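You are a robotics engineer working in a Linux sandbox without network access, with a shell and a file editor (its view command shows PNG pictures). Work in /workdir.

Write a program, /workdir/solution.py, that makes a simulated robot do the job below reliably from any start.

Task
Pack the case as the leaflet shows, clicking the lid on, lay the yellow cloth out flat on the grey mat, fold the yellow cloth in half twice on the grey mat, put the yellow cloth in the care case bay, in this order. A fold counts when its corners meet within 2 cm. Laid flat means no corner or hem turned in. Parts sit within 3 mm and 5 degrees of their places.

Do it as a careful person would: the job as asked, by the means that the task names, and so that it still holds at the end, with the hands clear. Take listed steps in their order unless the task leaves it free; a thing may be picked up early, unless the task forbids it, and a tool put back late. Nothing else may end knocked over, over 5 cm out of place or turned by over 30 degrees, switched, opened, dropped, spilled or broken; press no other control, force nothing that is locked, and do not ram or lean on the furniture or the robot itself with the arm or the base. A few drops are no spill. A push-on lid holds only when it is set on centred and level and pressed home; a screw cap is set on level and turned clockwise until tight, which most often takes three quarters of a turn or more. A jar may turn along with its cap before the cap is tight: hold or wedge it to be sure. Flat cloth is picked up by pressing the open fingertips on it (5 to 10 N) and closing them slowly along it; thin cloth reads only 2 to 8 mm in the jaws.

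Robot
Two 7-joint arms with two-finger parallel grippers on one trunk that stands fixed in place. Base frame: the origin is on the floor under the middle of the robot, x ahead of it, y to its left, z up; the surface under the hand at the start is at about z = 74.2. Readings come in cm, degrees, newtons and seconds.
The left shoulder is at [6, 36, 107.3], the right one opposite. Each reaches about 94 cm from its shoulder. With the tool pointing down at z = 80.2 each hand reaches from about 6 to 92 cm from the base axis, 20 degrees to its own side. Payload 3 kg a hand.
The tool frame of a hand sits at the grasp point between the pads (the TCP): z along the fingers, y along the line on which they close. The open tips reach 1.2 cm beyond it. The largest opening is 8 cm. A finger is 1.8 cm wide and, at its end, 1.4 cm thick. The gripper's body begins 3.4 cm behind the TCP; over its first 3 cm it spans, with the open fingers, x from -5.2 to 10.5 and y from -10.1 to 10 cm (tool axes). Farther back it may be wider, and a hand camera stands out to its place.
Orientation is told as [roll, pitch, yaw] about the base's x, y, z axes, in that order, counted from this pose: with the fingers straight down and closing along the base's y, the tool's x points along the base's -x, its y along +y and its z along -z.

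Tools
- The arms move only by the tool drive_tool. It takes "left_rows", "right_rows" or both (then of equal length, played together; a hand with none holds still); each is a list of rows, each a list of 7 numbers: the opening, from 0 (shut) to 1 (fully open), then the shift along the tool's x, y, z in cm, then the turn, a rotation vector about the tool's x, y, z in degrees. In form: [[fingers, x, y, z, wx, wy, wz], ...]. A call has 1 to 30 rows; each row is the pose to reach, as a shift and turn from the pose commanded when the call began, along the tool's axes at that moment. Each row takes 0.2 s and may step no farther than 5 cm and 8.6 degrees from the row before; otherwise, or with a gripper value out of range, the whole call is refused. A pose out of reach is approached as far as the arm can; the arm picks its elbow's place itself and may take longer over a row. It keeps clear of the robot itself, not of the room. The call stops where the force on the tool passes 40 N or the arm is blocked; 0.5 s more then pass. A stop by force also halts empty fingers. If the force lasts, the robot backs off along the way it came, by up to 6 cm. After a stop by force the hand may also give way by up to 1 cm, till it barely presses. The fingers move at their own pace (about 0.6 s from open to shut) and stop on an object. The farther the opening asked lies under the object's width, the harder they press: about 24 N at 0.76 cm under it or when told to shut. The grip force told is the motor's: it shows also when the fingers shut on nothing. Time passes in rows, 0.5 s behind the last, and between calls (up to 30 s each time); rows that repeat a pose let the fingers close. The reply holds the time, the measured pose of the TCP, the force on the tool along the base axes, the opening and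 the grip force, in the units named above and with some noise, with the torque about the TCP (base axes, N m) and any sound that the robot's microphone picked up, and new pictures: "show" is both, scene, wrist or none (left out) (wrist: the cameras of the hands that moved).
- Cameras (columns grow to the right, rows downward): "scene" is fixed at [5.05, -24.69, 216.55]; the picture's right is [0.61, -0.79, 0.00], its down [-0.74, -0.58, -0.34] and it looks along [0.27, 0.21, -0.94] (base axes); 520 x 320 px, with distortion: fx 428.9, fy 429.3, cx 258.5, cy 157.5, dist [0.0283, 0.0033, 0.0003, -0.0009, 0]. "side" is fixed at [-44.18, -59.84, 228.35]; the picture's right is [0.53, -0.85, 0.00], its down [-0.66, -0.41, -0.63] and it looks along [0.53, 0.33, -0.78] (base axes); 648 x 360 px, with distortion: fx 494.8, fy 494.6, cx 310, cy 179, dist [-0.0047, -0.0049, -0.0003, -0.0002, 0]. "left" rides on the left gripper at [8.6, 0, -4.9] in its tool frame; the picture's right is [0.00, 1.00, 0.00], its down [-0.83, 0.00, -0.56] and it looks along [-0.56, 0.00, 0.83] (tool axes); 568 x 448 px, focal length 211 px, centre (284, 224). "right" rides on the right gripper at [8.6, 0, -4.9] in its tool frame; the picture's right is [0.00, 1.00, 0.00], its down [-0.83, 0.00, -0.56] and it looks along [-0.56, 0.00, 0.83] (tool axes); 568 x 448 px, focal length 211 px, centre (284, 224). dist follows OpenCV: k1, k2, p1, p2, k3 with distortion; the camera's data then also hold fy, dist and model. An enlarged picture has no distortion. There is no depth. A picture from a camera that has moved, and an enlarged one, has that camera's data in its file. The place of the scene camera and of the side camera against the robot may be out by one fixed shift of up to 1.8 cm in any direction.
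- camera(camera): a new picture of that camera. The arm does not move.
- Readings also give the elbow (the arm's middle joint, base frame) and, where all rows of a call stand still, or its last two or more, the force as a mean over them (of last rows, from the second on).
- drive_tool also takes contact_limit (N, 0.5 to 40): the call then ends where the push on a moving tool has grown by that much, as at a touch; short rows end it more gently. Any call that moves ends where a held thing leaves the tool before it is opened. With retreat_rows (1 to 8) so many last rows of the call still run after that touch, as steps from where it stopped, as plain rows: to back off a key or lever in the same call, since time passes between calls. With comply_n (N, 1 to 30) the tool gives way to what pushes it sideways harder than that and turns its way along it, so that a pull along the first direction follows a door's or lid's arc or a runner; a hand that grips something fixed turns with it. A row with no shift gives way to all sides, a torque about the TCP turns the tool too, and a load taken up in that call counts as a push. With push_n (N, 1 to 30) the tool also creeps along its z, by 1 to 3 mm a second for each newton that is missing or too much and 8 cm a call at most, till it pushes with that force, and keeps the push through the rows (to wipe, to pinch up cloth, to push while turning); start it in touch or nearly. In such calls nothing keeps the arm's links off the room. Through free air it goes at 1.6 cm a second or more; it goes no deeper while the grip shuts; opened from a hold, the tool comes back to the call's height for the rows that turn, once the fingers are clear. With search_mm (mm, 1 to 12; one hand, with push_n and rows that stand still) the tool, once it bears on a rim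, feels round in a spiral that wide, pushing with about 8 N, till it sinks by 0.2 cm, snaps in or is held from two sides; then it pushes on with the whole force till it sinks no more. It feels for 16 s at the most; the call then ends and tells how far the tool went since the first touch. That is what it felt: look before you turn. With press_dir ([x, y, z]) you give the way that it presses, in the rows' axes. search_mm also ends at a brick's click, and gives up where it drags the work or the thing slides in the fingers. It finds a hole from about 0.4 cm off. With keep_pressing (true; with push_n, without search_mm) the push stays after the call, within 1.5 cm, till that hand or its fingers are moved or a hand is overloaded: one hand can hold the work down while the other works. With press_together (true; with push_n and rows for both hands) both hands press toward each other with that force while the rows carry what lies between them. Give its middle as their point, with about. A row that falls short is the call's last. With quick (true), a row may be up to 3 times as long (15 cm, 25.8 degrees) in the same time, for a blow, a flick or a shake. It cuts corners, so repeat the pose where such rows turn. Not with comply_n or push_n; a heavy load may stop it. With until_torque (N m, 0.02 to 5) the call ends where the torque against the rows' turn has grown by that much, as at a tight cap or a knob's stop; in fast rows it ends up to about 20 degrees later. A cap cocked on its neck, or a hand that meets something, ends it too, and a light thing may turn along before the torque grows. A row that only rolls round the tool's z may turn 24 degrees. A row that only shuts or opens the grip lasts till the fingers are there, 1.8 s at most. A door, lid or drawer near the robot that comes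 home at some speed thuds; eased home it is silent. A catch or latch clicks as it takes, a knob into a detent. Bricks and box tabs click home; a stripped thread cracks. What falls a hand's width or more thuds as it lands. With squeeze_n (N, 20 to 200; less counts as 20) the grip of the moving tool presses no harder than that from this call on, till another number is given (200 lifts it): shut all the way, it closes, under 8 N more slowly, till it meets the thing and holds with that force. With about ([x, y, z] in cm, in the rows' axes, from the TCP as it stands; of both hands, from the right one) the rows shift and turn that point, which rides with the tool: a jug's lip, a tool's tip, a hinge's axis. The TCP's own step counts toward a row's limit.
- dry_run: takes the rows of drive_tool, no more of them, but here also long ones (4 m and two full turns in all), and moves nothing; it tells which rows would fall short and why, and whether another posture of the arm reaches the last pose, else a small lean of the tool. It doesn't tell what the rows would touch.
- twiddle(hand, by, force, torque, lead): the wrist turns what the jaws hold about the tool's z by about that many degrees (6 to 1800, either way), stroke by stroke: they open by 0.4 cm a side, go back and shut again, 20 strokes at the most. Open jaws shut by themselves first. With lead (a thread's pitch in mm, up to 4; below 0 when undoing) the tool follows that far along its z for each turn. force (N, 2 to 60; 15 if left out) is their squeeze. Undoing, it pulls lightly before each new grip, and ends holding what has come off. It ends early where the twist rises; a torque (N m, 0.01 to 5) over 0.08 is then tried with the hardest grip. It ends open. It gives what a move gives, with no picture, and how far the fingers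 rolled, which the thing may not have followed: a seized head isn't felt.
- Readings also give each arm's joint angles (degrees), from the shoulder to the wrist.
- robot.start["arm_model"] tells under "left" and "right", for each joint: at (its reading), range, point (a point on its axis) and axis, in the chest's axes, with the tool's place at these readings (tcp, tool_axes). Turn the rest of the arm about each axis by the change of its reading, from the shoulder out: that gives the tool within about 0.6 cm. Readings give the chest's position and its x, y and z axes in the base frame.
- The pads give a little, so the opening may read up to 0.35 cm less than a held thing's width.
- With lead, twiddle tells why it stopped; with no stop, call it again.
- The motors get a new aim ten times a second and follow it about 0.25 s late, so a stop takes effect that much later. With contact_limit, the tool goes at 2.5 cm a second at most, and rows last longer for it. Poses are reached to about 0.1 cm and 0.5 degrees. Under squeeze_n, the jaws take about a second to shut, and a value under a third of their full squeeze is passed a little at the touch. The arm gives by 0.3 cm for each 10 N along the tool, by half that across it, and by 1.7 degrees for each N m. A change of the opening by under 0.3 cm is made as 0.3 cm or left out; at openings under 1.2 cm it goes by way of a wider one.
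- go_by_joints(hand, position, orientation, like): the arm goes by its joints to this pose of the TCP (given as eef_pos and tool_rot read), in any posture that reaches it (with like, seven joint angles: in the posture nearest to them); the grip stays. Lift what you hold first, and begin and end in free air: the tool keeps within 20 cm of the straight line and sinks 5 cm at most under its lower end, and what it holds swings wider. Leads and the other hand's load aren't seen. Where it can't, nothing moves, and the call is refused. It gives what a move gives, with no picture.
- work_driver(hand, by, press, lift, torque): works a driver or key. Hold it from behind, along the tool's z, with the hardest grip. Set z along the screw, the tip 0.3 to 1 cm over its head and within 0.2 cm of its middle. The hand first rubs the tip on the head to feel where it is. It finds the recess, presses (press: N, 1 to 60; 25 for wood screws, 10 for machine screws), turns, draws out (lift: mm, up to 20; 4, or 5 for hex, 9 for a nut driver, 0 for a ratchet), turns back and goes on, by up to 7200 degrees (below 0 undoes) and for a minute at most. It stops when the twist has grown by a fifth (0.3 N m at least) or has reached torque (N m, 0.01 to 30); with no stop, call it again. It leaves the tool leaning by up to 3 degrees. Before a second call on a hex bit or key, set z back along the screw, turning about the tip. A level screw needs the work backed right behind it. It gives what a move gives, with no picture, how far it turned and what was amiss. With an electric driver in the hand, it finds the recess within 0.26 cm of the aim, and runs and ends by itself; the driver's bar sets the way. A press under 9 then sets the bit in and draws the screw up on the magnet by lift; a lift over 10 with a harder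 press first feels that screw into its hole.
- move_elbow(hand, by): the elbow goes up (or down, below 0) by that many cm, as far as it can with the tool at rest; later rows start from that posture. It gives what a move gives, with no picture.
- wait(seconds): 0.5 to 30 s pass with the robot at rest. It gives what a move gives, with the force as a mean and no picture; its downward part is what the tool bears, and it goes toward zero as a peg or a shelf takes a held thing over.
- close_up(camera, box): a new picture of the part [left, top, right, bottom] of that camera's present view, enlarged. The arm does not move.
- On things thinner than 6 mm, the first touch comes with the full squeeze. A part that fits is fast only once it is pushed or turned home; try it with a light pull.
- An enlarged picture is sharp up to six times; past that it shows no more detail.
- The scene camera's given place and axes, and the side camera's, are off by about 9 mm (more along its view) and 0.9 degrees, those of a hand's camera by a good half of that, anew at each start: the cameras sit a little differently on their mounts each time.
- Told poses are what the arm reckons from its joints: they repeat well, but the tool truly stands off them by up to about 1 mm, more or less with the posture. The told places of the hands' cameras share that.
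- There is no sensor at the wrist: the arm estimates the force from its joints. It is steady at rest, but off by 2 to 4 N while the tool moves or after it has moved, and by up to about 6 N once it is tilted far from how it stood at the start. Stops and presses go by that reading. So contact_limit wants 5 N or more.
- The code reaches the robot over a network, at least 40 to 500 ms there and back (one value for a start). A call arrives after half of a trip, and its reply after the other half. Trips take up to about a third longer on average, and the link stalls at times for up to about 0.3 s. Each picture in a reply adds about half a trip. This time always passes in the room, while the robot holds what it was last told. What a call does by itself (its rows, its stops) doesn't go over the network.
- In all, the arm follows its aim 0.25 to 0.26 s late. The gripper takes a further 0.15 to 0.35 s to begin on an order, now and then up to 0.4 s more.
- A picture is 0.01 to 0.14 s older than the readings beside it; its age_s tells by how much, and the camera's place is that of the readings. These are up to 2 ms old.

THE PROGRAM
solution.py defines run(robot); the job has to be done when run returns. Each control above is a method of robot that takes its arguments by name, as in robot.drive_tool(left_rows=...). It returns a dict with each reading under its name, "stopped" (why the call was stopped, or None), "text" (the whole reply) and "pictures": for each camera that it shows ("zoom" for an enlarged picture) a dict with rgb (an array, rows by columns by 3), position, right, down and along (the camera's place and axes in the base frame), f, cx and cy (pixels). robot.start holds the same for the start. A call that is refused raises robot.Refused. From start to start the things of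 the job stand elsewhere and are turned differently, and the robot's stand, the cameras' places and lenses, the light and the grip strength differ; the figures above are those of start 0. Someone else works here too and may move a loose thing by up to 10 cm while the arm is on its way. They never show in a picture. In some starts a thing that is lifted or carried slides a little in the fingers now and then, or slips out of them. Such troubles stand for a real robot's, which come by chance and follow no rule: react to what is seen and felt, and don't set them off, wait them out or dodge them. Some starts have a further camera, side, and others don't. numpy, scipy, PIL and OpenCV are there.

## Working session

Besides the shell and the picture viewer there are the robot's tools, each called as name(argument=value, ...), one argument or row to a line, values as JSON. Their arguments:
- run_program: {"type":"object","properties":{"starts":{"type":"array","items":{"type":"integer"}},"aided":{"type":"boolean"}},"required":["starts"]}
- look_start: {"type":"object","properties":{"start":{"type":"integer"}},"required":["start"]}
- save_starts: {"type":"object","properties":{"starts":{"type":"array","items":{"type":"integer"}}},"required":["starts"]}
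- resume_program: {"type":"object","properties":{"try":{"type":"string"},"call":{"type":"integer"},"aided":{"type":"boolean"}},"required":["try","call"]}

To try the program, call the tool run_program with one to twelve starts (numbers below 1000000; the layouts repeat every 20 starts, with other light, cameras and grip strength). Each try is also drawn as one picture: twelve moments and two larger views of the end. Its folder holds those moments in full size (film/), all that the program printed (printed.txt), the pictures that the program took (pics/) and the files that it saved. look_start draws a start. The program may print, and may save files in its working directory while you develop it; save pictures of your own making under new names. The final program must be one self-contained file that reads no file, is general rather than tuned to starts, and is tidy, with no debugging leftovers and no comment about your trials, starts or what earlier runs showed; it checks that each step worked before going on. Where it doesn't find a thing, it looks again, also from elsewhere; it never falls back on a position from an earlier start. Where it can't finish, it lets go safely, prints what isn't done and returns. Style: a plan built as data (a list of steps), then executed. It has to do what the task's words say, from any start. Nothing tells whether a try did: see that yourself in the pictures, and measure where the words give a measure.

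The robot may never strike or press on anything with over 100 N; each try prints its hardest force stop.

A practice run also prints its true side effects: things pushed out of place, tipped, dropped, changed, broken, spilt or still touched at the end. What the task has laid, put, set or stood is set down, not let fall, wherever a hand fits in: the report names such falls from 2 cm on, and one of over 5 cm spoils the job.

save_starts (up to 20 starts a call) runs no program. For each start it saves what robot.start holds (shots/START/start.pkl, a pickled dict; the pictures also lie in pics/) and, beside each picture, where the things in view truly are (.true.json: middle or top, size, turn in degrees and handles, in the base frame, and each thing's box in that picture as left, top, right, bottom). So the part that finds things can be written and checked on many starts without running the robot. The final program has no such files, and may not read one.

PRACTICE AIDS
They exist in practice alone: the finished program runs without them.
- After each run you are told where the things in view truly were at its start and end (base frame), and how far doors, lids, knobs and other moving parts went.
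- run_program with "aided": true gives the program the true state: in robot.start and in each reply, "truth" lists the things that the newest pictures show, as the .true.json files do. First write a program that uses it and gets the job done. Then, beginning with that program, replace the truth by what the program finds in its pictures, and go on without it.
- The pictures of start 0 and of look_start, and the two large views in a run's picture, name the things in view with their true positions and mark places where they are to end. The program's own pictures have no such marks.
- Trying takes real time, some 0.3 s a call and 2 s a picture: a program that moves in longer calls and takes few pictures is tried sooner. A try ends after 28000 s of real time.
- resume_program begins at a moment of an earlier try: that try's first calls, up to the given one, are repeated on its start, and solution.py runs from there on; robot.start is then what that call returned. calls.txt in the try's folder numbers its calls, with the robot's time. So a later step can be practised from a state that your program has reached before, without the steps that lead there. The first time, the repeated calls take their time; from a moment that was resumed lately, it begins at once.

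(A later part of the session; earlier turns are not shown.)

```bash
cd /workdir; cat src/s60_cloth_hands.py src/s30_cloth.py
```

```text
# ---------------------------------------------------------------- the job: handling cloth

CLOTH_SIDE = 29.4
GATHER = 5.0  # opening from which the fingers gather flat cloth


def tilted(place, axis, degrees):
    """The pose leant about a level axis through the TCP."""
    axes = turn(degrees * at(axis, 0.0)) @ attitude(*place[3:])
    roll, pitch, yaw = Rotation.from_matrix(axes @ attitude()).as_euler("xyz", degrees=True)
    return pose(place, place[2], place[3] + wrap(yaw - place[3]), pitch, roll)


class Draper:
    """Looks at the cloth, and pinches, slides, carries and lays it."""

    def __init__(self, bench):
        self.bench, self.rig = bench, bench.rig
        self.last_seen = None  # where to look for the cloth first
        self.outline = None    # as of the last survey

    # looking

    def outline_from(self, hand, centre, height, radius, yaw=0.0, pitch=24.0):
        bench = self.bench
        picture = bench.view(hand, at(centre, bench.table), height, yaw, pitch, radius, straight_down=True)
        outline = Outline(picture, centre, bench.floor_at(centre) + 0.2, radius + 10)
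        shown(picture, outline)
        return outline

    def survey(self, radius=26.0):
        """The cloth's whole outline, from right above it."""
        bench = self.bench
        others = [bench.mat.world(2.0, left) for left in (30, 0, -28)]
        centre = others.pop(0) if self.last_seen is None else self.last_seen
        outline = None
        for attempt in range(7):
            hand = "left" if centre[1] > bench.mat.origin[1] + 12 else "right"
            try:
                outline = self.outline_from(hand, centre, 43, radius, -40 * SIDE[hand] * (attempt // 2 % 2), 18.0)
            except Trouble:
                if not others:
                    break
                centre = others.pop(0)
            else:
                if outline.whole and np.linalg.norm(outline.centre - centre) < 7:
                    break
                centre = outline.centre
            radius = 36.0
        if outline is None:
            raise Trouble("the cloth was not found")
        self.last_seen, self.outline = outline.centre, outline
        return outline

    # poses

    def aloft(self, hand, xy, height, yaw, splay=0.0):
        """The pose this high over the mat, as upright as the arm's reach allows, or splayed to the hand's own side."""
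        z = self.bench.mat_top + height
        place = tilted(pose(xy, z, yaw), (-SIDE[hand], 0.0), splay)
        wrist = place[:3] - WRIST * attitude(*place[3:])[:, 2]
        outward = wrist[:2] - self.rig.shoulder[hand]
        distance = np.linalg.norm(outward)
        reach = np.sqrt((REACH + 1) ** 2 - max(wrist[2] - self.rig.shoulder_height, 12) ** 2)
        lean = np.arcsin(np.clip((np.clip(distance, NEAREST, reach) - distance) / WRIST, -0.8, 0.8))
        return tilted(place, left_of(unit(outward)), np.degrees(lean))

    def touching(self, hand, xy, yaw, pitch=None):
        """The pose with both fingertips on the surface at xy; by default as upright as the arm's reach allows."""
        pitch = np.clip(self.rig.lean(hand, xy, yaw), -30, 35) if pitch is None else pitch
        slant = np.radians(pitch)
        return pose(xy, self.bench.floor_at(xy) + TIP * np.cos(slant) + 0.9 * abs(np.sin(slant)), yaw, pitch)

    def can_touch(self, hand, xy, yaw):
        """Whether the hand gets there, clear of the case's walls and of the parts in it."""
        bench, rig = self.bench, self.rig
        here = Frame(np.asarray(xy[:2]), yaw)
        ahead, aside = np.abs(here.local(bench.case_walls())).T
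        near = [min(gap_to_box(here.local(foot), part.radius, (-3.6, 3.6), (-10.1, 10.1)),
                    gap_to_box(here.local(foot), part.radius, (-10.5, 5.2), (-3.5, 3.5)))
                for part, foot in bench.feet.items() if foot[2] + part.height > bench.floor_at(xy) + 4.2]
        return (-30 < rig.lean(hand, xy, yaw) < 35 and abs(yaw - rig.easy_yaw(hand, xy)) < 150 and min(near, default=9) > 0.2
                and not np.any((ahead < 1.5) & (aside < GATHER / 2 + 2.2)))

    # handling

    def press(self, touches, opening):
        """Sets the fingertips down in these poses, lightly. False if a hand does not get there."""
        bench, rig = self.bench, self.rig
        for hand, touch in touches.items():
            rig.opening[hand] = opening
            hover = raised(touch, bench.table + 12)
            if np.abs(rig.pose(hand) - hover)[[0, 1, 3]].max() > 8:
                if len(touches) == 1:
                    bench.give_room(hand, hover)
                else:
                    hover = self.aloft(hand, touch[:2] + [0, 8 * SIDE[hand]], 12, touch[3])
                bench.fly(hand, hover)
        rig.move({hand: [raised(touch, rig.pose(hand)[2]), raised(touch, touch[2] + 1.8)] for hand, touch in touches.items()})
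        if any(np.linalg.norm((rig.pose(hand) - touch)[:3]) > 4.5 for hand, touch in touches.items()):
            note("press: not there")
            return False
        rig.move({hand: [raised(touch, touch[2] + 0.35)] for hand, touch in touches.items()}, step=0.3, rest=1, contact_limit=8)
        rig.play({hand: [rig.pose(hand)] * 5 for hand in touches}, push_n=4)
        note("press", *[(hand[0], touch[[0, 1, 3, 4]], (rig.pose(hand) - touch)[:3], rig.force(hand)[2]) for hand, touch in touches.items()])
        return True

    def rise(self, hands, by, **options):
        self.rig.move({hand: [raised(self.rig.pose(hand), self.rig.pose(hand)[2] + by)] for hand in hands}, **options)

    def step_aside(self, hands):
        self.rig.move({hand: [self.rig.pose(hand) + pose((0, 14 * SIDE[hand]), 6)] for hand in hands})

    def holds(self):
        """Whether the cloth is still in all hands that had it."""
        lost = {hand for hand in self.bench.holding if self.rig.width(hand) < 0.1}
        if lost:
            note("CLOTH LOST", lost, [self.rig.pose(hand)[:3] for hand in lost])
            self.rig.set_opening(lost, 2.0)
        self.bench.holding -= lost
        return not lost

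    def pinch(self, touches, opening=GATHER, anchor=np.zeros(2), push=7):
        """Presses the open fingertips on the cloth and closes them along it. True if all these hands then hold it.

        The finger toward `anchor` keeps its place, and the other one does the gathering.
        """
        rig = self.rig
        if not self.press(touches, opening):
            return False
        rig.close_along(touches, [*np.linspace(opening, 1.3, 7), 1.3, 1.3], anchor, push_n=push)
        for hand in touches:
            rig.opening[hand] = 0.0
        rig.move({hand: [rig.pose(hand) + pose(0.45 * anchor, 0.12)] for hand in touches}, rest=4)
        self.rise(touches, 0.8, step=1.0, rest=2)
        rig.play({hand: [rig.pose(hand)] * 2 for hand in touches})
        note("pinch", [(hand, rig.width(hand)) for hand in touches]); cloth_note("   pinched")
        self.bench.holding |= set(touches)
        return self.holds()

    def unpinch(self, opening=GATHER):
        """Undoes a pinch on the spot: the fingertips smooth the gathered cloth out again."""
        hands = list(self.bench.holding)
        if hands:
            self.rise(hands, -0.8, step=0.4)
            self.rig.close_along(hands, [*np.linspace(1.3, opening, 7), opening], push_n=5)
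            self.release(hands, opening)

    def slide(self, touches, ends, opening=0.0, push=5):
        """Presses the fingertips on the cloth and draws its top layer along to these places."""
        rig = self.rig
        if not self.press(touches, opening):
            return
        for _ in range(2):
            if not rig.move({hand: [np.r_[ends[hand], rig.pose(hand)[2:]]] for hand in touches}, step=0.7, rest=1, push_n=push):
                break
        self.rise(touches, 6.0, step=2.5)

    def carry(self, *stations, step=3.0):
        """Takes the hands that hold the cloth through these stations. False once one of them has lost it."""
        for station in stations:
            for _ in range(3):
                stopped = self.rig.move({hand: [place] for hand, place in station.items()}, step=step, smooth=True, rest=1)
                if not self.holds():
                    return False
                if not stopped:
                    break
        return True

    def drape(self, station, length, drag=3.0, low=TIP + 1.0):
        """Lets the cloth hang, and lays it down trailing behind the hands.

        `station(short, height)` gives the hands' poses that far short of where they end.
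        `length` is how far the cloth hangs below the TCP.
        """
        run = length - 2.2 + drag
        if not self.carry(station(run, length + 3.5)):
            return False
        self.rig.play({hand: [self.rig.pose(hand)] * 3 for hand in self.bench.holding})
        cloth_note("   hung"); note("   ", [(self.rig.width(h), self.rig.force(h)) for h in self.bench.holding])
        return self.carry(station(run - 2.0, length), station(4.0, low + 3.0), station(0.0, low), step=2.5)

    def release(self, hands=None, opening=4.0):
        hands = list(self.bench.holding if hands is None else hands)
        high = {hand: [raised(self.rig.pose(hand), self.bench.table + 4)] for hand in hands
                if self.rig.pose(hand)[2] > self.bench.table + 5}
        if high:
            self.rig.move(high, step=2.5, rest=1)
        if hands:
            self.rig.set_opening(hands, opening)
            self.bench.holding -= set(hands)
            self.rise(hands, 8.0, step=2.0)

# ---------------------------------------------------------------- the cloth as pictures show it

def yellowness(tones):
    """From 0 to 1: how far a colour lies from the table's, the mat's and the case's toward the cloth's."""
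    return np.clip((-tones[..., 2] - 0.30) / 0.3, 0, 1) * (tones[..., 1] > 0.05) * (tones[..., 1] < 0.36)


def cloth_places(pictures, centre, z):
    """Places at height z, half a cm apart, of the largest patch that is yellow in all these pictures."""
    grid = Grid(centre, 50, 2)
    votes = np.array([grid.view(p, z, yellowness(p.tones()).astype(np.float32)) for p in pictures])
    yellow = (np.nan_to_num(votes, nan=1).min(0) > 0.5) & np.isfinite(votes).any(0)
    labels, count = ndimage.label(ndimage.binary_opening(yellow))
    if not count:
        return np.zeros((0, 2))
    return grid.places()[labels == 1 + np.argmax(np.bincount(labels.ravel())[1:])]


@dataclass
class Tip:
    """A point of the cloth's outline: the way into the cloth, the angle there, and how crooked its two sides are."""
    xy: np.ndarray
    inward: np.ndarray
    angle: float
    crooked: float

    @property
    def flaw(self):
        """Under 1 for what looks like a corner of the cloth lying open."""
        return max(abs(self.angle - 89) / 13, self.crooked / 0.3)


class Outline:
    """The cloth's outline at height z, as places 0.2 cm apart, counterclockwise."""
    STEP = 0.2

    def __init__(self, picture, centre, z, half=30.0):
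        self.grid = Grid(centre, half, 10)
        yellow = self.grid.view(picture, z, yellowness(picture.tones()).astype(np.float32))
        labels, count = ndimage.label(ndimage.binary_opening(np.nan_to_num(yellow) > 0.5, iterations=2))
        if (labels > 0).sum() < 30 * self.grid.density ** 2:
            raise Trouble("the cloth is not in the picture")
        self.mask = ndimage.binary_fill_holes(labels == 1 + np.argmax(np.bincount(labels.ravel())[1:]))
        self.area = self.mask.sum() / self.grid.density ** 2
        self.centre = self.grid.places(ndimage.center_of_mass(self.mask))
        unseen = np.isnan(yellow)
        unseen[[0, -1]] = unseen[:, [0, -1]] = True
        self.whole = not (ndimage.binary_dilation(self.mask, iterations=4) & unseen).any()
        contour = max(cv2.findContours(self.mask.astype(np.uint8), cv2.RETR_EXTERNAL, cv2.CHAIN_APPROX_NONE)[0], key=len)
        points = ndimage.gaussian_filter1d(self.grid.places(contour[:, 0, ::-1]), 1.5, axis=0, mode="wrap")
        if np.sum(points[:, 0] * np.roll(points[:, 1], -1) - points[:, 1] * np.roll(points[:, 0], -1)) < 0:
            points = points[::-1]
        run = np.r_[0, np.cumsum(np.linalg.norm(points - np.roll(points, -1, 0), axis=1))]
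        marks = np.arange(0, run[-1], self.STEP)
        self.points = np.stack([np.interp(marks, run[:-1], column, period=run[-1]) for column in points.T], 1)

    def stretch(self, index, start, end):
        """The outline from `start` to `end` cm beyond this point."""
        return self.points[(index + np.arange(round(start / self.STEP), round(end / self.STEP) + 1)) % len(self.points)]

    def nearest(self, xy):
        return int(np.argmin(np.linalg.norm(self.points - xy, axis=1)))

    def tip(self, index, side=4.0):
        sides = [self.stretch(index, -side, -0.8)[::-1], self.stretch(index, 0.8, side)]
        ways = [unit(np.polyfit(np.arange(len(points)), points, 1)[0]) for points in sides]
        crooked = max(np.ptp(points @ left_of(way)) for points, way in zip(sides, ways))
        angle = (bearing(ways[0]) - bearing(ways[1])) % 360
        return Tip(self.points[index], heading(bearing(ways[1]) + angle / 2), angle, crooked)

    def edge(self, xy, half=3.5):
        """The point of the outline's straightened course next to xy, and the way into the cloth there."""
        points = self.stretch(self.nearest(xy), -half, half)
        way, middle = unit(np.polyfit(np.arange(len(points)), points, 1)[0]), points.mean(0)
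        return middle + way * ((xy - middle) @ way), left_of(way)

    def box(self):
        """The middle and the direction of the smallest rectangle around the outline."""
        middle, _, yaw = cv2.minAreaRect(self.points.astype(np.float32))
        return Frame(np.array(middle), wrap(yaw, 90.0))

    def size(self):
        """The sides of that rectangle, along x and along y."""
        return np.ptp(self.box().local(self.points), axis=0)

    def apex(self, corner):
        """Where the two hems that run toward this corner would meet."""
        index = self.nearest(corner.xy)
        lines = [self.edge(self.stretch(index, way, way)[0], 2.0) for way in (-5.5, 5.5)]
        return np.linalg.lstsq([inward for _, inward in lines], [point @ inward for point, inward in lines], rcond=0.1)[0]

    def corners(self):
        """The outermost points toward near right, far right, far left and near left, taking the outline as a box."""
        yaw = self.box().yaw
        return [self.tip(int(np.argmax(self.points @ heading(yaw + slant)))) for slant in (-135, -45, 45, 135)]

    def bend(self, first, second):
        """How far the outline strays from the straight line on its way from one tip to the next."""
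        start = self.nearest(first.xy)
        points = self.stretch(start, 0, (self.nearest(second.xy) - start) % len(self.points) * self.STEP)
        return float(np.abs((points - first.xy) @ left_of(unit(second.xy - first.xy))).max())

    def tips(self):
        """The points where the outline turns sharply."""
        reach = round(2.0 / self.STEP)
        before, after = self.points - np.roll(self.points, reach, 0), np.roll(self.points, -reach, 0) - self.points
        turning = np.degrees(np.arctan2(before[:, 0] * after[:, 1] - before[:, 1] * after[:, 0], (before * after).sum(1)))
        sharp = (turning > 35) & (turning == ndimage.maximum_filter1d(turning, 2 * reach + 1, mode="wrap"))
        return [self.tip(index) for index in np.flatnonzero(sharp)]


def bared_width(picture, hem, inward, z):
    """How much of the lower layer shows beside the upper one's hem, a faint line; None if there is no such line."""
    step = 0.025
    along, into = np.arange(-4.0, 4.0, step), np.arange(-0.6, 2.6, step)
    points = at(hem + along[:, None, None] * left_of(inward) + into[:, None] * inward, z)
    yellow = np.nan_to_num(picture.colours(points, yellowness(picture.tones()).astype(np.float32)))
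    depth = into - into[0] - ndimage.gaussian_filter1d((1 - yellow).sum(1) * step, 4)[:, None]
    bright = np.log(np.nan_to_num(picture.colours(points)[..., :2].sum(-1), nan=200) + 1)
    sharp, soft = (ndimage.gaussian_filter(bright, (5, width), order=(0, 1)) for width in (0.9, 2.5))
    line = np.clip((sharp - soft) / (np.median(np.abs(sharp - soft)) + 1e-6), -3, 8) * (depth > 0.2)
    score, total = np.zeros(len(into)), np.zeros(len(into))
    for row, depths in zip(line[::8], depth[::8]):
        options = np.stack([np.roll(score, shift) - abs(shift) for shift in (-1, 0, 1)])
        score, total = options.max(0) + row, total[(np.arange(len(into)) + 1 - options.argmax(0)) % len(into)] + depths
    rows = len(line[::8])
    note("      line", score.max() / rows, total[np.argmax(score)] / rows)
    return total[np.argmax(score)] / rows if score.max() > 2.8 * rows else None
```

```bash
cd /workdir; cat src/s70_spread.py
```

```text
# ---------------------------------------------------------------- the job: laying the cloth out flat

INSET = 2.4  # how far from its tip a corner is pinched
# Ways to pinch a corner: (inset, opening, turn of the jaws from closing along the diagonal).
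PINCHES = ((INSET, GATHER, 0.0), (3.0, 4.6, 0.0), (3.0, 4.4, -45.0), (3.4, 4.6, -90.0))
ROOM_FOR_TWO = -21.0  # right of this y, the left hand does not fit in before the right one


@dataclass
class Hem:
    """A side of the cloth's outline: its end for each hand, the way along x that it faces when held, and its flaw."""
    ends: dict
    way: int
    flaw: float

    @property
    def askew(self):
        return wrap(bearing(self.ends["left"].xy - self.ends["right"].xy) - 90)

    def outward(self, hand):
        """The bearing in which this hand's corner points."""
        return self.askew + bearing([self.way, SIDE[hand]])


class Spreader:
    """Opens the cloth up and lays it out on the mat.

    Cloth that is drawn over the table trails its farthest corner, flat and alone. That gives one corner;
    held there and near the opposite one, it trails a neighbouring one. Held by two neighbours, it is laid out and smoothed.
    """

    def __init__(self, draper):
        self.draper, self.bench, self.rig = draper, draper.bench, draper.rig
        self.chance = np.random.default_rng(0)
        self.setbacks = 0
        self.twist = {"left": -90.0, "right": 90.0}  # each hand's yaw less the bearing in which the held corner points

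    @property
    def middle(self):
        """Where the middle of the flat cloth belongs: on the mat, a little away from the case."""
        return self.bench.mat.world(0.0, 1.2)

    @property
    def open_ground(self):
        """A place beside the case and before the leaflet that both hands reach well."""
        x, y = self.bench.mat.origin
        return np.array([np.clip(50, x - 10, x + 4), np.clip(-2, y + 10, y + 20)])

    # judging

    def lies_flat(self, outline):
        """Whether the outline is a square on the mat, with whole corners and straight hems."""
        corners = outline.corners()
        pairs = list(zip(corners, corners[1:] + corners[:1]))
        sides = [np.linalg.norm(a.xy - b.xy) for a, b in pairs]
        bends = [outline.bend(a, b) for a, b in pairs]
        out = np.abs(self.bench.mat.local([corner.xy for corner in corners])).max()
        note("flat?", outline.area, np.array(sides), np.array([c.flaw for c in corners]), np.array(bends), out)
        return (outline.whole and outline.area > 0.975 * CLOTH_SIDE ** 2 and min(sides) > CLOTH_SIDE - 1.2
                and max(corner.flaw for corner in corners) < 1 and max(bends) < 0.9 and out < MAT_SIDE / 2 - 0.3)

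    @staticmethod
    def hems(outline):
        """The right, far, left and near side. One that is straight and of full length, with a clean corner, has little flaw."""
        corners, hems = outline.corners(), []
        for first, second in zip(corners, corners[1:] + corners[:1]):
            way = 1 if (second.xy - first.xy) @ heading(135) > 0 else -1
            right, left = (first, second)[::way]
            flaw = (min(first.flaw, second.flaw) + max(first.flaw, second.flaw) / 5 + outline.bend(first, second) / 3
                    + abs(np.linalg.norm(first.xy - second.xy) - CLOTH_SIDE + 1) / 6)
            hems.append(Hem({"left": left, "right": right}, way, flaw))
        return hems

    def can_take(self, hem):
        left, right = (hem.ends[hand].xy[1] for hand in HANDS)
        return ((left > right + 15 or left > max(right - 7, ROOM_FOR_TWO))
                and all(self.pinches(hand, hem.ends[hand].xy, hem.outward(hand)) for hand in HANDS))

    def curl(self, outline, corner):
        """Where this corner should reach, and by how much it falls short. Seen from outside, one that stands up does too."""
        hand = "left" if corner.xy[1] > outline.centre[1] else "right"
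        apex, z = outline.apex(corner), self.bench.mat_top + 0.15
        picture = self.bench.view(hand, at(apex, z), 24, -90 * SIDE[hand], 0, 10)
        close = Outline(picture, apex, z, 11)
        tip = close.tip(int(np.argmax(close.points @ unit(apex - outline.centre))))
        show_top(picture, apex, 'ear', 8, marks=[tip.xy, close.apex(tip)])
        note("curl", apex, close.apex(tip) - apex, np.linalg.norm(close.apex(tip) - tip.xy), true_corner(apex))
        return hand, apex, np.linalg.norm(close.apex(tip) - tip.xy)

    # steps

    def pinches(self, hand, tip, outward, later=None):
        """The ways in which the hand can pinch a tip that points along the bearing `outward`: (pose, opening).

        The jaws stand so that the wrist is at ease when the tip points along the bearing `later`.
        """
        later = 70 * SIDE[hand] if later is None else later
        at_ease = self.rig.easy_yaw(hand, self.middle + [0, 12 * SIDE[hand]])
        ways = []
        for inset, opening, swing in PINCHES:
            xy = tip - inset * heading(outward)
            twists = sorted((SIDE[hand] * swing + side for side in (-90, 90)), key=lambda twist: abs(wrap(later + twist - at_ease)))
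            yaws = self.rig.wrist_yaw(hand, xy, outward + np.array(twists))
            ways += [(self.draper.touching(hand, xy, yaw), opening) for yaw in yaws if self.draper.can_touch(hand, xy, yaw)][:1]
        return ways

    def take(self, hand, tip, outward, later=None, skip=0):
        """Pinches the cloth by a tip. Flat cloth may slide under a finger, so it tries one way after the other."""
        for touch, opening in self.pinches(hand, tip, outward, later)[skip:]:
            self.twist[hand] = touch[3] - outward
            note("   take", hand, wrap(self.twist[hand]), true_corner(tip))
            if self.draper.pinch({hand: touch}, opening):
                return True
        return False

    def take_likeliest_corner(self, outline):
        """Pinches the tip of the heap that looks most like a corner, with the left hand if that reaches it."""
        tips = [(min(tip.flaw, 3.0), tip.xy, bearing(-tip.inward)) for tip in outline.tips()] + [(4.0, outline.centre, 0.0)]
        choices = [(flaw + self.chance.uniform(0, self.setbacks) + 10 * (hand == "right"), hand, xy, outward)
                   for flaw, xy, outward in tips for hand in HANDS if self.pinches(hand, xy, outward)]
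        if not choices:
            raise Trouble("the cloth lies out of reach")
        return self.take(*min(choices, key=lambda choice: choice[0])[1:])

    def yaw_for(self, hand, xy, outward):
        """The yaw at which the held corner points along the bearing `outward`, or else against it."""
        yaw = self.rig.wrist_yaw(hand, xy, outward + self.twist[hand])
        return yaw if abs(yaw - self.rig.easy_yaw(hand, xy)) < 130 else self.rig.wrist_yaw(hand, xy, yaw, 180)

    def trail_out(self, hand):
        """Hangs the cloth from one hand and lays it along the open ground, toward the left."""
        draper = self.draper
        end = self.open_ground + [0, 24 if hand == "left" else 20]
        yaw = self.yaw_for(hand, end, 90.0) if hand == "left" else 60.0
        self.bench.give_room(hand, end - [0, 45 * (hand == "left")])
        start = self.rig.pose(hand)
        draper.last_seen = start[:2]
        if not draper.carry({hand: draper.aloft(hand, start[:2], max(start[2] - self.bench.mat_top, 30), start[3])}):
            return False
        draper.last_seen = self.open_ground + [0, 10]
        return (draper.drape(lambda short, height: {hand: draper.aloft(hand, end - [0, short], height, yaw)}, 40, 5, 4.0)
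                and draper.carry({hand: draper.aloft(hand, end - [0, 2.5], 3.5, yaw, 20.0 * (hand == "left"))}))

    @staticmethod
    def trailing_corner(outline, way):
        """The point that reaches farthest along the bearing `way`, and the bearing in which it points."""
        tip = outline.tip(int(np.argmax(outline.points @ heading(way))))
        note("trailing", tip.xy, tip.angle, tip.crooked, true_corner(tip.xy))
        return tip.xy, way + np.clip(wrap(bearing(-tip.inward) - way), -50, 50)

    def look_behind(self, expected, yaw):
        """The outline of the trailing end, as the free right hand sees it; None if there is no cloth."""
        try:
            return self.draper.outline_from("right", expected, 27, 17, yaw)
        except Trouble:
            return None

    def take_across(self):
        """With the cloth in one hand: gets a corner into the left hand, and a hem near the opposite corner into the right."""
        draper, rig = self.draper, self.rig
        for _ in range(4):
            hand, = self.bench.holding
            if not self.trail_out(hand):
                return False
            outline = self.look_behind(self.open_ground - [0, 11], 30) if hand == "left" else None
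            if outline:
                corner, outward = self.trailing_corner(outline, -90)
                note("   length", np.linalg.norm(corner - rig.pose("left")[:2]))
                if 28.7 < np.linalg.norm(corner - rig.pose("left")[:2]) < 37:
                    hems = [outline.edge(outline.stretch(outline.nearest(corner), way, way)[0], 2.5) for way in (-6.5, 6.5)]
                    hem, inward = max(hems, key=lambda side: side[1][1])
                    outward += wrap(bearing(-inward) - outward) / 2
                    return self.take("right", hem + 1.6 * inward + INSET * heading(outward), outward)
            draper.release()
            if not self.take("left", *self.trailing_corner(draper.survey(), -90)):
                return False
        return False

    def take_neighbour(self):
        """Lays the cloth down toward the robot, and moves the right hand's hold to the corner that then trails."""
        draper, rig = self.draper, self.rig
        span = np.linalg.norm((rig.pose("left") - rig.pose("right"))[:2]) + 0.5
        end = np.array([max(self.bench.mat.origin[0] - 16, 33), self.open_ground[1]])
        if not self.lay(end, -1, span, 25.0, 3.0, 0.0):
            return False
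        draper.release(["right"])
        if not draper.carry({"left": draper.aloft("left", rig.pose("left")[:2] + [1.0, -1.0], 3.0, rig.pose("left")[3], 12.0)}):
            return False
        outline = self.look_behind(end + [19, -3], 45)
        if not outline:
            return False
        corner, outward = self.trailing_corner(outline, 0)
        note("   apart", np.linalg.norm(corner - rig.pose("left")[:2]))
        return 19 < np.linalg.norm(corner - rig.pose("left")[:2]) < 30 and self.take("right", corner, outward, skip=1)

    def lay(self, end, way, span, length, drag, toe):
        """Hangs the cloth between both hands, turns it to face along x and lays it down, the hands ending beside `end`.

        `toe` is how far the held corners point ahead rather than sideways.
        """
        draper, splay = self.draper, 7.0
        now = {hand: self.rig.pose(hand) for hand in HANDS}
        ends = {hand: end + [0, SIDE[hand] * span / 2] for hand in HANDS}
        yaws = {hand: self.yaw_for(hand, ends[hand], SIDE[hand] * (90 - toe * way)) for hand in HANDS}
        middle, askew = (now["left"] + now["right"])[:2] / 2, wrap(bearing(now["left"] - now["right"]) - 90)

        def turned(part):
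            centre = middle + part * (end - [way * (length + drag - 2.2), 0] - middle)
            return {hand: draper.aloft(hand, centre + SIDE[hand] * span / 2 * heading(90 + (1 - part) * askew),
                                       18 + np.sqrt(part) * (length - 14.5), now[hand][3] + part * (yaws[hand] - now[hand][3]), splay)
                    for hand in HANDS}

        def station(short, height):
            return {hand: draper.aloft(hand, ends[hand] - [way * short, 0], height, yaws[hand], splay * (height > 4)) for hand in HANDS}

        draper.last_seen = end - [way * length / 2, 0]
        parts = np.linspace(0, 1, 1 + int(abs(askew) / 30), endpoint=False)
        return draper.carry(*map(turned, parts)) and draper.drape(station, length, drag)

    def lay_out(self, middle, way, span):
        """Lays the cloth, held by two neighbouring corners, out around this place."""
        return self.lay(middle + [13.0 if way > 0 else -13.5, 0], way, span, CLOTH_SIDE - 2.0, 4.5, 45.0)

    def open_up(self, outline):
        """From any heap to the cloth lying roughly open, where both hands get at all its hems. False if a step fails."""
        return (self.take_likeliest_corner(outline) and self.take_across() and self.take_neighbour()
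                and self.lay_out(np.maximum(self.middle, [0, ROOM_FOR_TWO + 13.5]), 1, 22.7))

    def lay_again(self, hem, way):
        """Takes the cloth by the corners of one hem and lays it out on the mat; against the hem's own way, it turns over."""
        if not all(self.take(hand, hem.ends[hand].xy, hem.outward(hand), bearing([way, SIDE[hand]])) for hand in HANDS):
            return False
        return self.lay_out(self.middle, way, max(np.linalg.norm((self.rig.pose("left") - self.rig.pose("right"))[:2]) - 0.5, 22.0))

    def smooth(self, hem, beyond):
        """Draws the corners of one hem apart, and to `beyond` past their places. The opposite hem unrolls behind."""
        inset, way = 1.9, hem.way
        ends = {hand: self.middle + (CLOTH_SIDE / 2 - inset) * np.array([way, SIDE[hand]]) + [way * beyond, 0.3 * SIDE[hand]]
                for hand in HANDS}
        starts = {hand: tip.xy - inset * np.array([way, SIDE[hand]]) for hand, tip in hem.ends.items()}
        for hand in HANDS:
            ends[hand][0] = way * max(way * ends[hand][0], way * starts[hand][0] + 1.0)
        pitch = {hand: max((self.rig.lean(hand, xy[hand], 0.0) for xy in (starts, ends)), key=abs) for hand in HANDS}
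        self.draper.slide({hand: self.draper.touching(hand, starts[hand], 0.0, pitch[hand]) for hand in HANDS}, ends)
        self.draper.last_seen = self.middle

    def uncurl(self, outline):
        """Sweeps corners that stand up or lie turned in outward, and bends them back. False if there is none."""
        draper, rig, found = self.draper, self.rig, False
        for corner in outline.corners():
            hand, apex, curl = self.curl(outline, corner)
            outward = unit(apex - outline.centre)
            yaws = rig.wrist_yaw(hand, apex, bearing(outward) + np.array([-90, 90]))
            yaws = [yaw for yaw in yaws if draper.can_touch(hand, apex - 2.3 * outward, yaw)]
            if not (yaws and 1.05 < curl < 3.5):
                continue
            found, yaw = True, min(yaws, key=lambda yaw: abs(yaw - rig.easy_yaw(hand, apex)))
            pitch = rig.lean(hand, apex - 2.3 * outward, yaw)
            start, end = (draper.touching(hand, apex - inset * outward, yaw, pitch) + pose((0, 0), 0.4)
                          for inset in (3.6 + 2 * max(curl, 1.7), 2.3))
            rig.opening[hand] = 3.4
            if self.bench.fly(hand, raised(start, self.bench.table + 5)):
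                rig.go(hand, start, end, step=0.8, rest=1)
                rig.play({hand: [rig.pose(hand)] * 5}, push_n=4)
                rig.close_along([hand], [*np.linspace(3.4, 1.3, 5), 0.7, 0.7, 0.7], push_n=7)
                rig.close_along([hand], [*np.linspace(1.3, 3.6, 5), 3.6, 3.6], push_n=7)
                draper.rise([hand], 6.0, step=2.5)
            cloth_note("   uncurled")
        return found

    def put_down(self):
        """After a step that failed: lays down what is still held, and lets go."""
        if len(self.bench.holding) == 1 and self.rig.pose(*self.bench.holding)[2] > self.bench.table + 6:
            self.trail_out(*self.bench.holding)
        self.draper.release()

    def finish(self):
        """Smooths cloth that lies roughly open on the mat. True once it lies flat."""
        draper = self.draper
        way, smoothed, uncurled = 0, 0, 0
        while True:
            outline = draper.survey()
            share = outline.area / CLOTH_SIDE ** 2
            _, far, _, near = hems = self.hems(outline)
            cloth_note("spread"); note("   hem", np.array([h.flaw for h in hems]), share, smoothed, uncurled)
            if (share < 0.82 + 0.03 * smoothed or abs(outline.box().yaw) > 20
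                    or (np.abs(outline.centre - self.middle) > [8, 4]).any()):
                return False
            if smoothed > 1 and share > 0.97 and uncurled < 2 and self.uncurl(outline):
                uncurled += 1
            elif smoothed > 1 and self.lies_flat(outline):
                return True
            elif smoothed < 4:
                way = -way or min(far, near, key=lambda hem: hem.flaw).way
                drawn, trailing = (far, near)[::way]
                self.smooth(drawn, 3.0 if not smoothed or max(tip.flaw for tip in trailing.ends.values()) > 1 else 0.0)
                smoothed, uncurled = smoothed + 1, min(uncurled, 1)
            else:
                return False

    def spread(self):
        """Lays the cloth out flat on the mat."""
        laid_again = 0
        for _ in range(7):
            self.put_down()
            if self.finish():
                return
            outline = self.draper.outline
            share = outline.area / CLOTH_SIDE ** 2
            hems = [hem for hem in self.hems(outline) if hem.flaw < 2.4 and self.can_take(hem)]
            if hems and share > 0.42 and laid_again < 3:
                hem = min(hems, key=lambda hem: hem.flaw + abs(hem.askew) / 200)
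                tucked_under = share > 0.96 and np.linalg.norm(outline.centre - self.middle) < 4
                note("lay again", hem.askew, hem.way, hem.flaw, tucked_under)
                laid_again, done = laid_again + 1, self.lay_again(hem, -hem.way if tucked_under else hem.way)
            else:
                note("open up")
                laid_again, done = 0, self.open_up(outline)
            if not done: note("step failed")
            self.setbacks += not done
        raise Trouble("the cloth could not be laid out flat")
```

```bash
cd /workdir; cat src/s80_fold.py src/s90_plan.py; cat dev/full.py dev/mkfull.sh dev/mk.sh dev/sp.sh
```

```text
# ---------------------------------------------------------------- the job: folding and stowing the cloth

SPLAY = {"left": 28.0, "right": 15.0}  # the second fold has the hands so close together that they must lean outward
COVER = {"left": 0.05, "right": -0.2}  # how far the heels of their fingertips then stand within the strip's edges


class Folder:
    """Folds the cloth by lifting it along its middle line and laying it down with both halves trailing."""

    def __init__(self, draper):
        self.draper, self.bench, self.rig = draper, draper.bench, draper.rig

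    def measure(self, size, less, more):
        """The cloth's outline, which has to be a full rectangle of about this size along x and y."""
        outline = self.draper.survey(max(size) / 2 + 6)
        excess = outline.size() - size
        dims(outline, "measure")
        note("   excess", excess, outline.area / np.prod(outline.size()))
        if not (outline.whole and -less < excess.min() and excess.max() < more and outline.area > 0.88 * np.prod(outline.size())):
            raise Trouble("the corners of the cloth do not meet")
        return outline

    def carry(self, stations, step):
        """Takes the cloth through these stations in one sweep."""
        self.rig.move({hand: [station[hand] for station in stations] for hand in stations[0]}, step=step, smooth=True, rest=2)
        if not self.draper.holds():
            raise Trouble("the cloth slipped out of the fingers")

    def hoist(self, height, splay):
        """The station straight above the hands."""
        return {hand: self.draper.aloft(hand, self.rig.pose(hand)[:2], height, self.rig.pose(hand)[3], splay[hand]) for hand in HANDS}

    def topple(self, way, by, opening):
        """Loosens the pinched ridge, tips it over along `way` so that the fold lies flat, and lets go."""
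        hands = list(self.bench.holding)
        self.rig.close_along(hands, [0.9] * 3)
        self.rig.move({hand: [self.rig.pose(hand) + pose(by * way, 0.0)] for hand in hands}, step=1.0, smooth=True, rest=2)
        cloth_note("   toppled")
        self.draper.release(opening=opening)

    def fold_line(self, end, way, yaws, splay):
        """Gives `station(short, height)`: the hands' poses with the line between them that far short of `end`."""
        apart = (self.rig.pose("left") - self.rig.pose("right"))[:2]
        offset = left_of(way) * np.sign(apart @ left_of(way)) * np.linalg.norm(apart) / 2
        self.draper.last_seen = end - way * CLOTH_SIDE / 4
        return lambda short, height: {
            hand: self.draper.aloft(hand, end - short * way + SIDE[hand] * offset, height, yaws[hand], splay[hand]) for hand in HANDS}

    def fold_once(self):
        """Folds the flat cloth to a strip that runs along x, open to the left."""
        draper, outline = self.draper, self.draper.outline
        near_right, far_right, far_left, near_left = (corner.xy for corner in outline.corners())
        touches = {}
        for hand, ends in (("left", near_right + near_left), ("right", far_right + far_left)):
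            edge, inward = outline.edge(ends / 2)
            touches[hand] = draper.touching(hand, edge + 1.3 * inward, wrap(bearing(inward), 180))
        if not draper.pinch(touches):
            draper.unpinch()
            raise Trouble("the cloth could not be pinched")
        level = dict.fromkeys(HANDS, 0.0)
        station = self.fold_line(self.bench.mat.world(0.0, -2.5), heading(-90), level, level)
        if not (draper.carry(station(CLOTH_SIDE / 3, 10.0)) and draper.drape(station, CLOTH_SIDE / 2)):
            raise Trouble("the cloth slipped out of the fingers")
        cloth_note("   laid")
        draper.release()
        draper.step_aside(HANDS)
        self.measure([CLOTH_SIDE, CLOTH_SIDE / 2], 0.8, 1.5)

    def edge_from_close(self, hand, xy, inward):
        """The exact place of the strip's edge next to xy, and the picture that shows it."""
        z = self.bench.mat_top + 0.15
        picture = self.bench.view(hand, at(xy, z), 13, bearing(inward), 10, 6, straight_down=True)
        show_top(picture, xy, 'edge', 5)
        return Outline(picture, xy, z, 8).edge(xy)[0], picture

    def bare_lower_hem(self, hem, inward, enough):
        """Fingertips drag only the layer that they touch, so the upper hem is slid a little off the lower one."""
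        draper = self.draper
        spring, bared, shift = 0.3, 0.0, 0.0
        for attempt in range(4):
            before, (hem, picture) = hem, self.edge_from_close("left", hem, inward)
            seen = bared_width(picture, hem, inward, self.bench.mat_top + 0.15)
            bared = max(bared + shift - spring - (hem - before) @ inward, 0.0) if seen is None else seen
            if not attempt and seen is None:
                bared = 0.0
            cloth_note("   bared %.2f %.2f" % (shift, bared))
            if bared > enough or attempt == 3:
                break
            shift, start = enough + 0.2 - bared + spring + 0.25 * (not bared), hem + (2.6 + bared) * inward
            draper.slide({"left": draper.touching("left", start, bearing(inward))}, {"left": start + shift * inward}, GATHER)
        return hem

    def pinch_strip(self, outline):
        """Pinches both layers at either end of the strip's short middle line."""
        draper = self.draper
        _, _, far_left, near_left = (corner.xy for corner in outline.corners())
        lead = unit(near_left - far_left)  # the far half comes to lie lowest, and takes the longer way round the fold
        hem, inward = outline.edge((near_left + far_left) / 2 + 0.3 * lead)
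        back, across = outline.edge(hem + CLOTH_SIDE / 2 * left_of(lead) + 0.15 * lead)
        for enough in (0.58, 0.95):
            hem = self.bare_lower_hem(hem, inward, enough)
            back, _ = self.edge_from_close("right", back, across)
            draper.step_aside(["right"])
            touches = {}
            for hand, edge, way in (("left", hem, inward), ("right", back, across)):
                slant = np.radians(SPLAY[hand])
                heel = 0.9 * np.cos(slant) - TIP * np.sin(slant)
                touches[hand] = draper.touching(hand, edge + (COVER[hand] + heel) * way, bearing(way), -SPLAY[hand])
            if draper.pinch(touches):
                return
            draper.unpinch()
            draper.step_aside(HANDS)
        raise Trouble("the strip could not be pinched")

    def fold_again(self):
        """Folds the strip to a packet that is open toward the robot and to the left."""
        self.pinch_strip(self.draper.outline)
        x, y = self.bench.mat.origin
        station = self.fold_line(np.array([np.clip(x + 4, 53, 63), y + 5]), heading(0), {"left": -90, "right": 90}, SPLAY)
        self.carry([self.hoist(18.2, SPLAY)], 2.0)
        self.carry([station(17.2, 18.2)], 2.5)
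        cloth_note("   hung")
        self.carry([station(14.2 * (1 - np.sin(angle)) + 3 - 6 * angle / np.pi, 2.4 + 11.8 * np.cos(angle))
                    for angle in np.radians(np.arange(0, 91, 15))], 2.0)
        cloth_note("   laid")
        self.topple(heading(0), 2.1, 4.0)
        self.square_up(self.measure([CLOTH_SIDE / 2] * 2, 1.2, 2.6), 2.4)
        self.measure([CLOTH_SIDE / 2] * 2, 1.2, 1.8)

    @staticmethod
    def free_corner(outline):
        """Where the packet's two open sides meet, and the way out along its diagonal."""
        box = outline.box()
        near = box.local(outline.points[np.linalg.norm(outline.points - outline.corners()[3].xy, axis=1) < 6.0])
        return box.world(near[:, 0].min(), near[:, 1].max()), heading(box.yaw + 135)

    def square_up(self, outline, depth):
        """Takes the packet's four free corners between the open fingers, just over the ground, and nudges them flush."""
        draper, rig, opening = self.draper, self.rig, 4.0
        corner, outward = self.free_corner(outline)
        contact = corner - (opening / 2 - 0.9) * outward
        yaw = rig.wrist_yaw("right", contact, bearing(outward))
        ahead = contact - depth * outward
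        pitch = max((np.clip(rig.lean("right", xy, yaw), -30, 35) for xy in (contact + outward, ahead)), key=abs)
        start, end = (draper.touching("right", xy, yaw, pitch) + [0, 0, 0.15, 0, 0, 0] for xy in (contact + 0.8 * outward, ahead))
        rig.opening["right"] = opening
        self.bench.fly("right", raised(start, self.bench.table + 6))
        rig.go("right", start, step=0.5, rest=1, contact_limit=8)
        rig.go("right", end, step=0.5, rest=1)
        rig.go("right", start + 0.3 * (end - start), step=1.0, rest=1)
        draper.rise(["right"], 6.0, step=2.0)
        cloth_note("   squared")

    def pinch_spine(self, outline):
        """Pinches all four layers at the middle of the second fold. Gives the bearing in which that edge faces, or None."""
        opening = 3.5
        _, far_right, far_left, _ = (corner.xy for corner in outline.corners())
        edge, inward = outline.edge((far_right + far_left) / 2)
        touch = self.draper.touching("right", edge + 1.25 * inward, self.rig.wrist_yaw("right", edge, bearing(inward) - 90))
        if self.draper.pinch({"right": tilted(touch, left_of(inward), -3.0)}, opening, inward, push=5):
            return bearing(-inward)
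        self.draper.rise(["right"], 6.0, step=2.0)
        return None

    def tow(self, facing):
        """Draws the packet round over the mat, across the wall of the case and into the bay, always spine first."""
        case, start = self.bench.case, self.rig.pose("right")
        entry = case.yaw - 90

        def bend(xy, first, last, radius):
            centre = xy + radius * heading(first + 90)
            return [(centre - radius * heading(way + 90), way) for way in np.linspace(first, last, int(abs(last - first) / 10) + 2)]

        def station(xy, way):
            height = np.interp(case.local(xy)[1], [-4.5, 2, 14, 20], [2.8, 5.6, 5.6, 2.4])
            return {"right": self.draper.aloft("right", xy, height, start[3] + way - facing)}

        about = bend(start[:2], facing, entry - 60, -4.0)
        excess = case.local(bend(about[-1][0], entry - 60, entry, 6.0)[-1][0])[0] - BAY_MIDDLE
        back = bend(about[-1][0] + max(excess, 0) / np.sin(np.radians(60)) * heading(entry - 60), entry - 60, entry, 6.0)
        inside = [(case.world(BAY_MIDDLE, left), entry) for left in np.linspace(case.local(back[-1][0])[1], -4.5, 13)[1:]]
        for leg in (about, back, inside):
            self.draper.last_seen = leg[-1][0] - 6 * heading(leg[-1][1])
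            self.carry([station(*place) for place in leg], 1.5)
            cloth_note("   towed")
        self.topple(heading(entry), 2.0, 2.0)

    def stow(self):
        """Puts the packet into the bay, and sees that it lies there as it was folded."""
        self.bench.follow_case()
        for _ in range(3):
            facing = self.pinch_spine(self.measure([CLOTH_SIDE / 2] * 2, 1.2, 1.8))
            if facing is not None:
                break
        else:
            raise Trouble("the folded cloth could not be pinched")
        self.tow(facing)
        ahead, left = self.bench.case.local(self.measure([CLOTH_SIDE / 2] * 2, 1.4, 2.0).points).T
        note("in bay", ahead.min(), ahead.max(), left.min(), left.max())
        if ahead.min() < -CASE_LENGTH / 2 or ahead.max() > RACK_EDGE + 0.5 or np.abs(left).max() > CASE_WIDTH / 2:
            raise Trouble("the cloth does not lie within the bay")


# ---------------------------------------------------------------- the plan

SETBACKS_ALLOWED = 6


@dataclass
class Step:
    """One step of the job. Its action checks its own result and raises Trouble if that is not right."""
    goal: str
    action: Callable
    back_to: str = None  # the goal of the step from which the work is then taken up again


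def make_plan(bench):
    packer, draper = Packer(bench), Draper(bench)
    spreader, folder = Spreader(draper), Folder(draper)
    lay_flat = "lay the cloth out flat on the mat"
    return [
        Step("find the mat and calibrate the cameras", bench.get_bearings),
        Step("find the case", bench.locate_case),
        Step("find the parts", packer.survey),
        *(Step(f"pack the {part.name}", partial(packer.pack, part)) for part in PARTS),
        Step(lay_flat, spreader.spread, lay_flat),
        Step("fold the cloth in half", folder.fold_once, lay_flat),
        Step("fold the cloth in half again", folder.fold_again, lay_flat),
        Step("put the cloth in the bay", folder.stow, lay_flat),
    ]


def run(robot):
    bench = Bench(robot)
    plan = make_plan(bench)
    goals = [step.goal for step in plan]
    index, setbacks = 0, 0
    while index < len(plan):
        step = plan[index]
        try:
            step.action()
            note("DONE", step.goal); dev_step(bench, step)
            index += 1
        except (Trouble, robot.Refused) as trouble:
            print(f"Could not {step.goal}: {trouble}.")
            note("TROUBLE", step.goal, trouble)
            setbacks += 1
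            if step.back_to is None or setbacks > SETBACKS_ALLOWED:
                break
            index = goals.index(step.back_to)
    bench.let_go()
    print("Not done: " + "; ".join(goals[index:]) + "." if goals[index:] else "The job is done.")
CAP=[1e9]
def dev_step(bench,step):
    if step.goal.endswith('brush'):
        pickle.dump({'table':bench.table,'mat':bench.mat.__dict__,'case':bench.case.__dict__,'mount':bench.rig.mount,'grey':bench.rig.grey},open('bench.pkl','wb'))
        note('PACKED'); CAP[0]=bench.rig.state['clock']+LIMIT
    elif 'cloth' in step.goal: cloth_note('STATE')
    if 'flat' in step.goal: note('FLAT size'); CAP[0]=max(CAP[0],bench.rig.state['clock']+300)
_fin=Spreader.finish
def _f(self):
    if self.rig.state['clock']>CAP[0] or self.rig.state['clock']>HARD: raise Trouble('time cap')
    return _fin(self)
Spreader.finish=_f
LIMIT=600; HARD=1400
#!/bin/bash
cd /workdir; cat src/s[0-9]*.py dev/devhead.py dev/chead.py ${1:-dev/full.py} > solution.py; python3 -m py_compile solution.py; date
#!/bin/bash
# development build: sources + logging + an experiment's run()
cd /workdir; cat src/s[0-8]*.py dev/devhead.py dev/chead.py $1 > solution.py; python3 -m py_compile solution.py; date
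#!/bin/bash
# compact view of the cloth work
for d in /workdir/runs/$1_start${2:-*}; do echo "== $(basename $d)"; sed -n '/PACKED/,$p' $d/log.txt | grep -v 'time cap' | grep -E 'PACKED|length|apart|failed|   hem|pinch \[|STOP|take|LOST|curl \[|lay again|open up|DONE|TROUBLE|excess|not there' | sed -E "s/array//g; s/  */ /g; s/np.float64//g; s/[][(),'{}]//g; s/left/L/g; s/right/R/g; s/pinch [LR] /=/; s/take ([LR]) (-?[0-9]+)\.[0-9]+ true/\1\2 c/; s/CLOTH LOST ([LR]).* ([0-9]+)\.[0-9]*$/lost\2/; s/lost7[56]//; s/STOP.*(left the tool|L the tool).*/STOPheld/; s/STOP.*(other arm|40 N|blocked|body).*/STOP \1/; s/STOP.*out of reach.*/STOPreach/; s/length/len/; s/step failed/FAIL/; s/hem .* ([0-9.]+) ([0-9]) ([0-9])$/S\1/; s/curl .* ([0-9.]+) true.*/c\1/; s/lay again (-?[0-9]+)\.[0-9]+ (-?1) ([0-9.]+) (.).*/AGAIN \1 \2 \3\4/; s/open up/OPEN/; s/^ ?([0-9]+)\.[0-9] ([0-9]+) (DONE|TROUBLE|PACKED)/\1 \2 \3@\1/; s/(lay|fold|put) the cloth //; s/ the cloth//; s/out flat on the mat/FLAT/" | awk '{$1="";$2=""; printf "%s|",$0}' | sed 's/  */ /g; s/| |/|/g; s/| =/=/g; s/| /|/g; s/c /c/g'; echo; done
```

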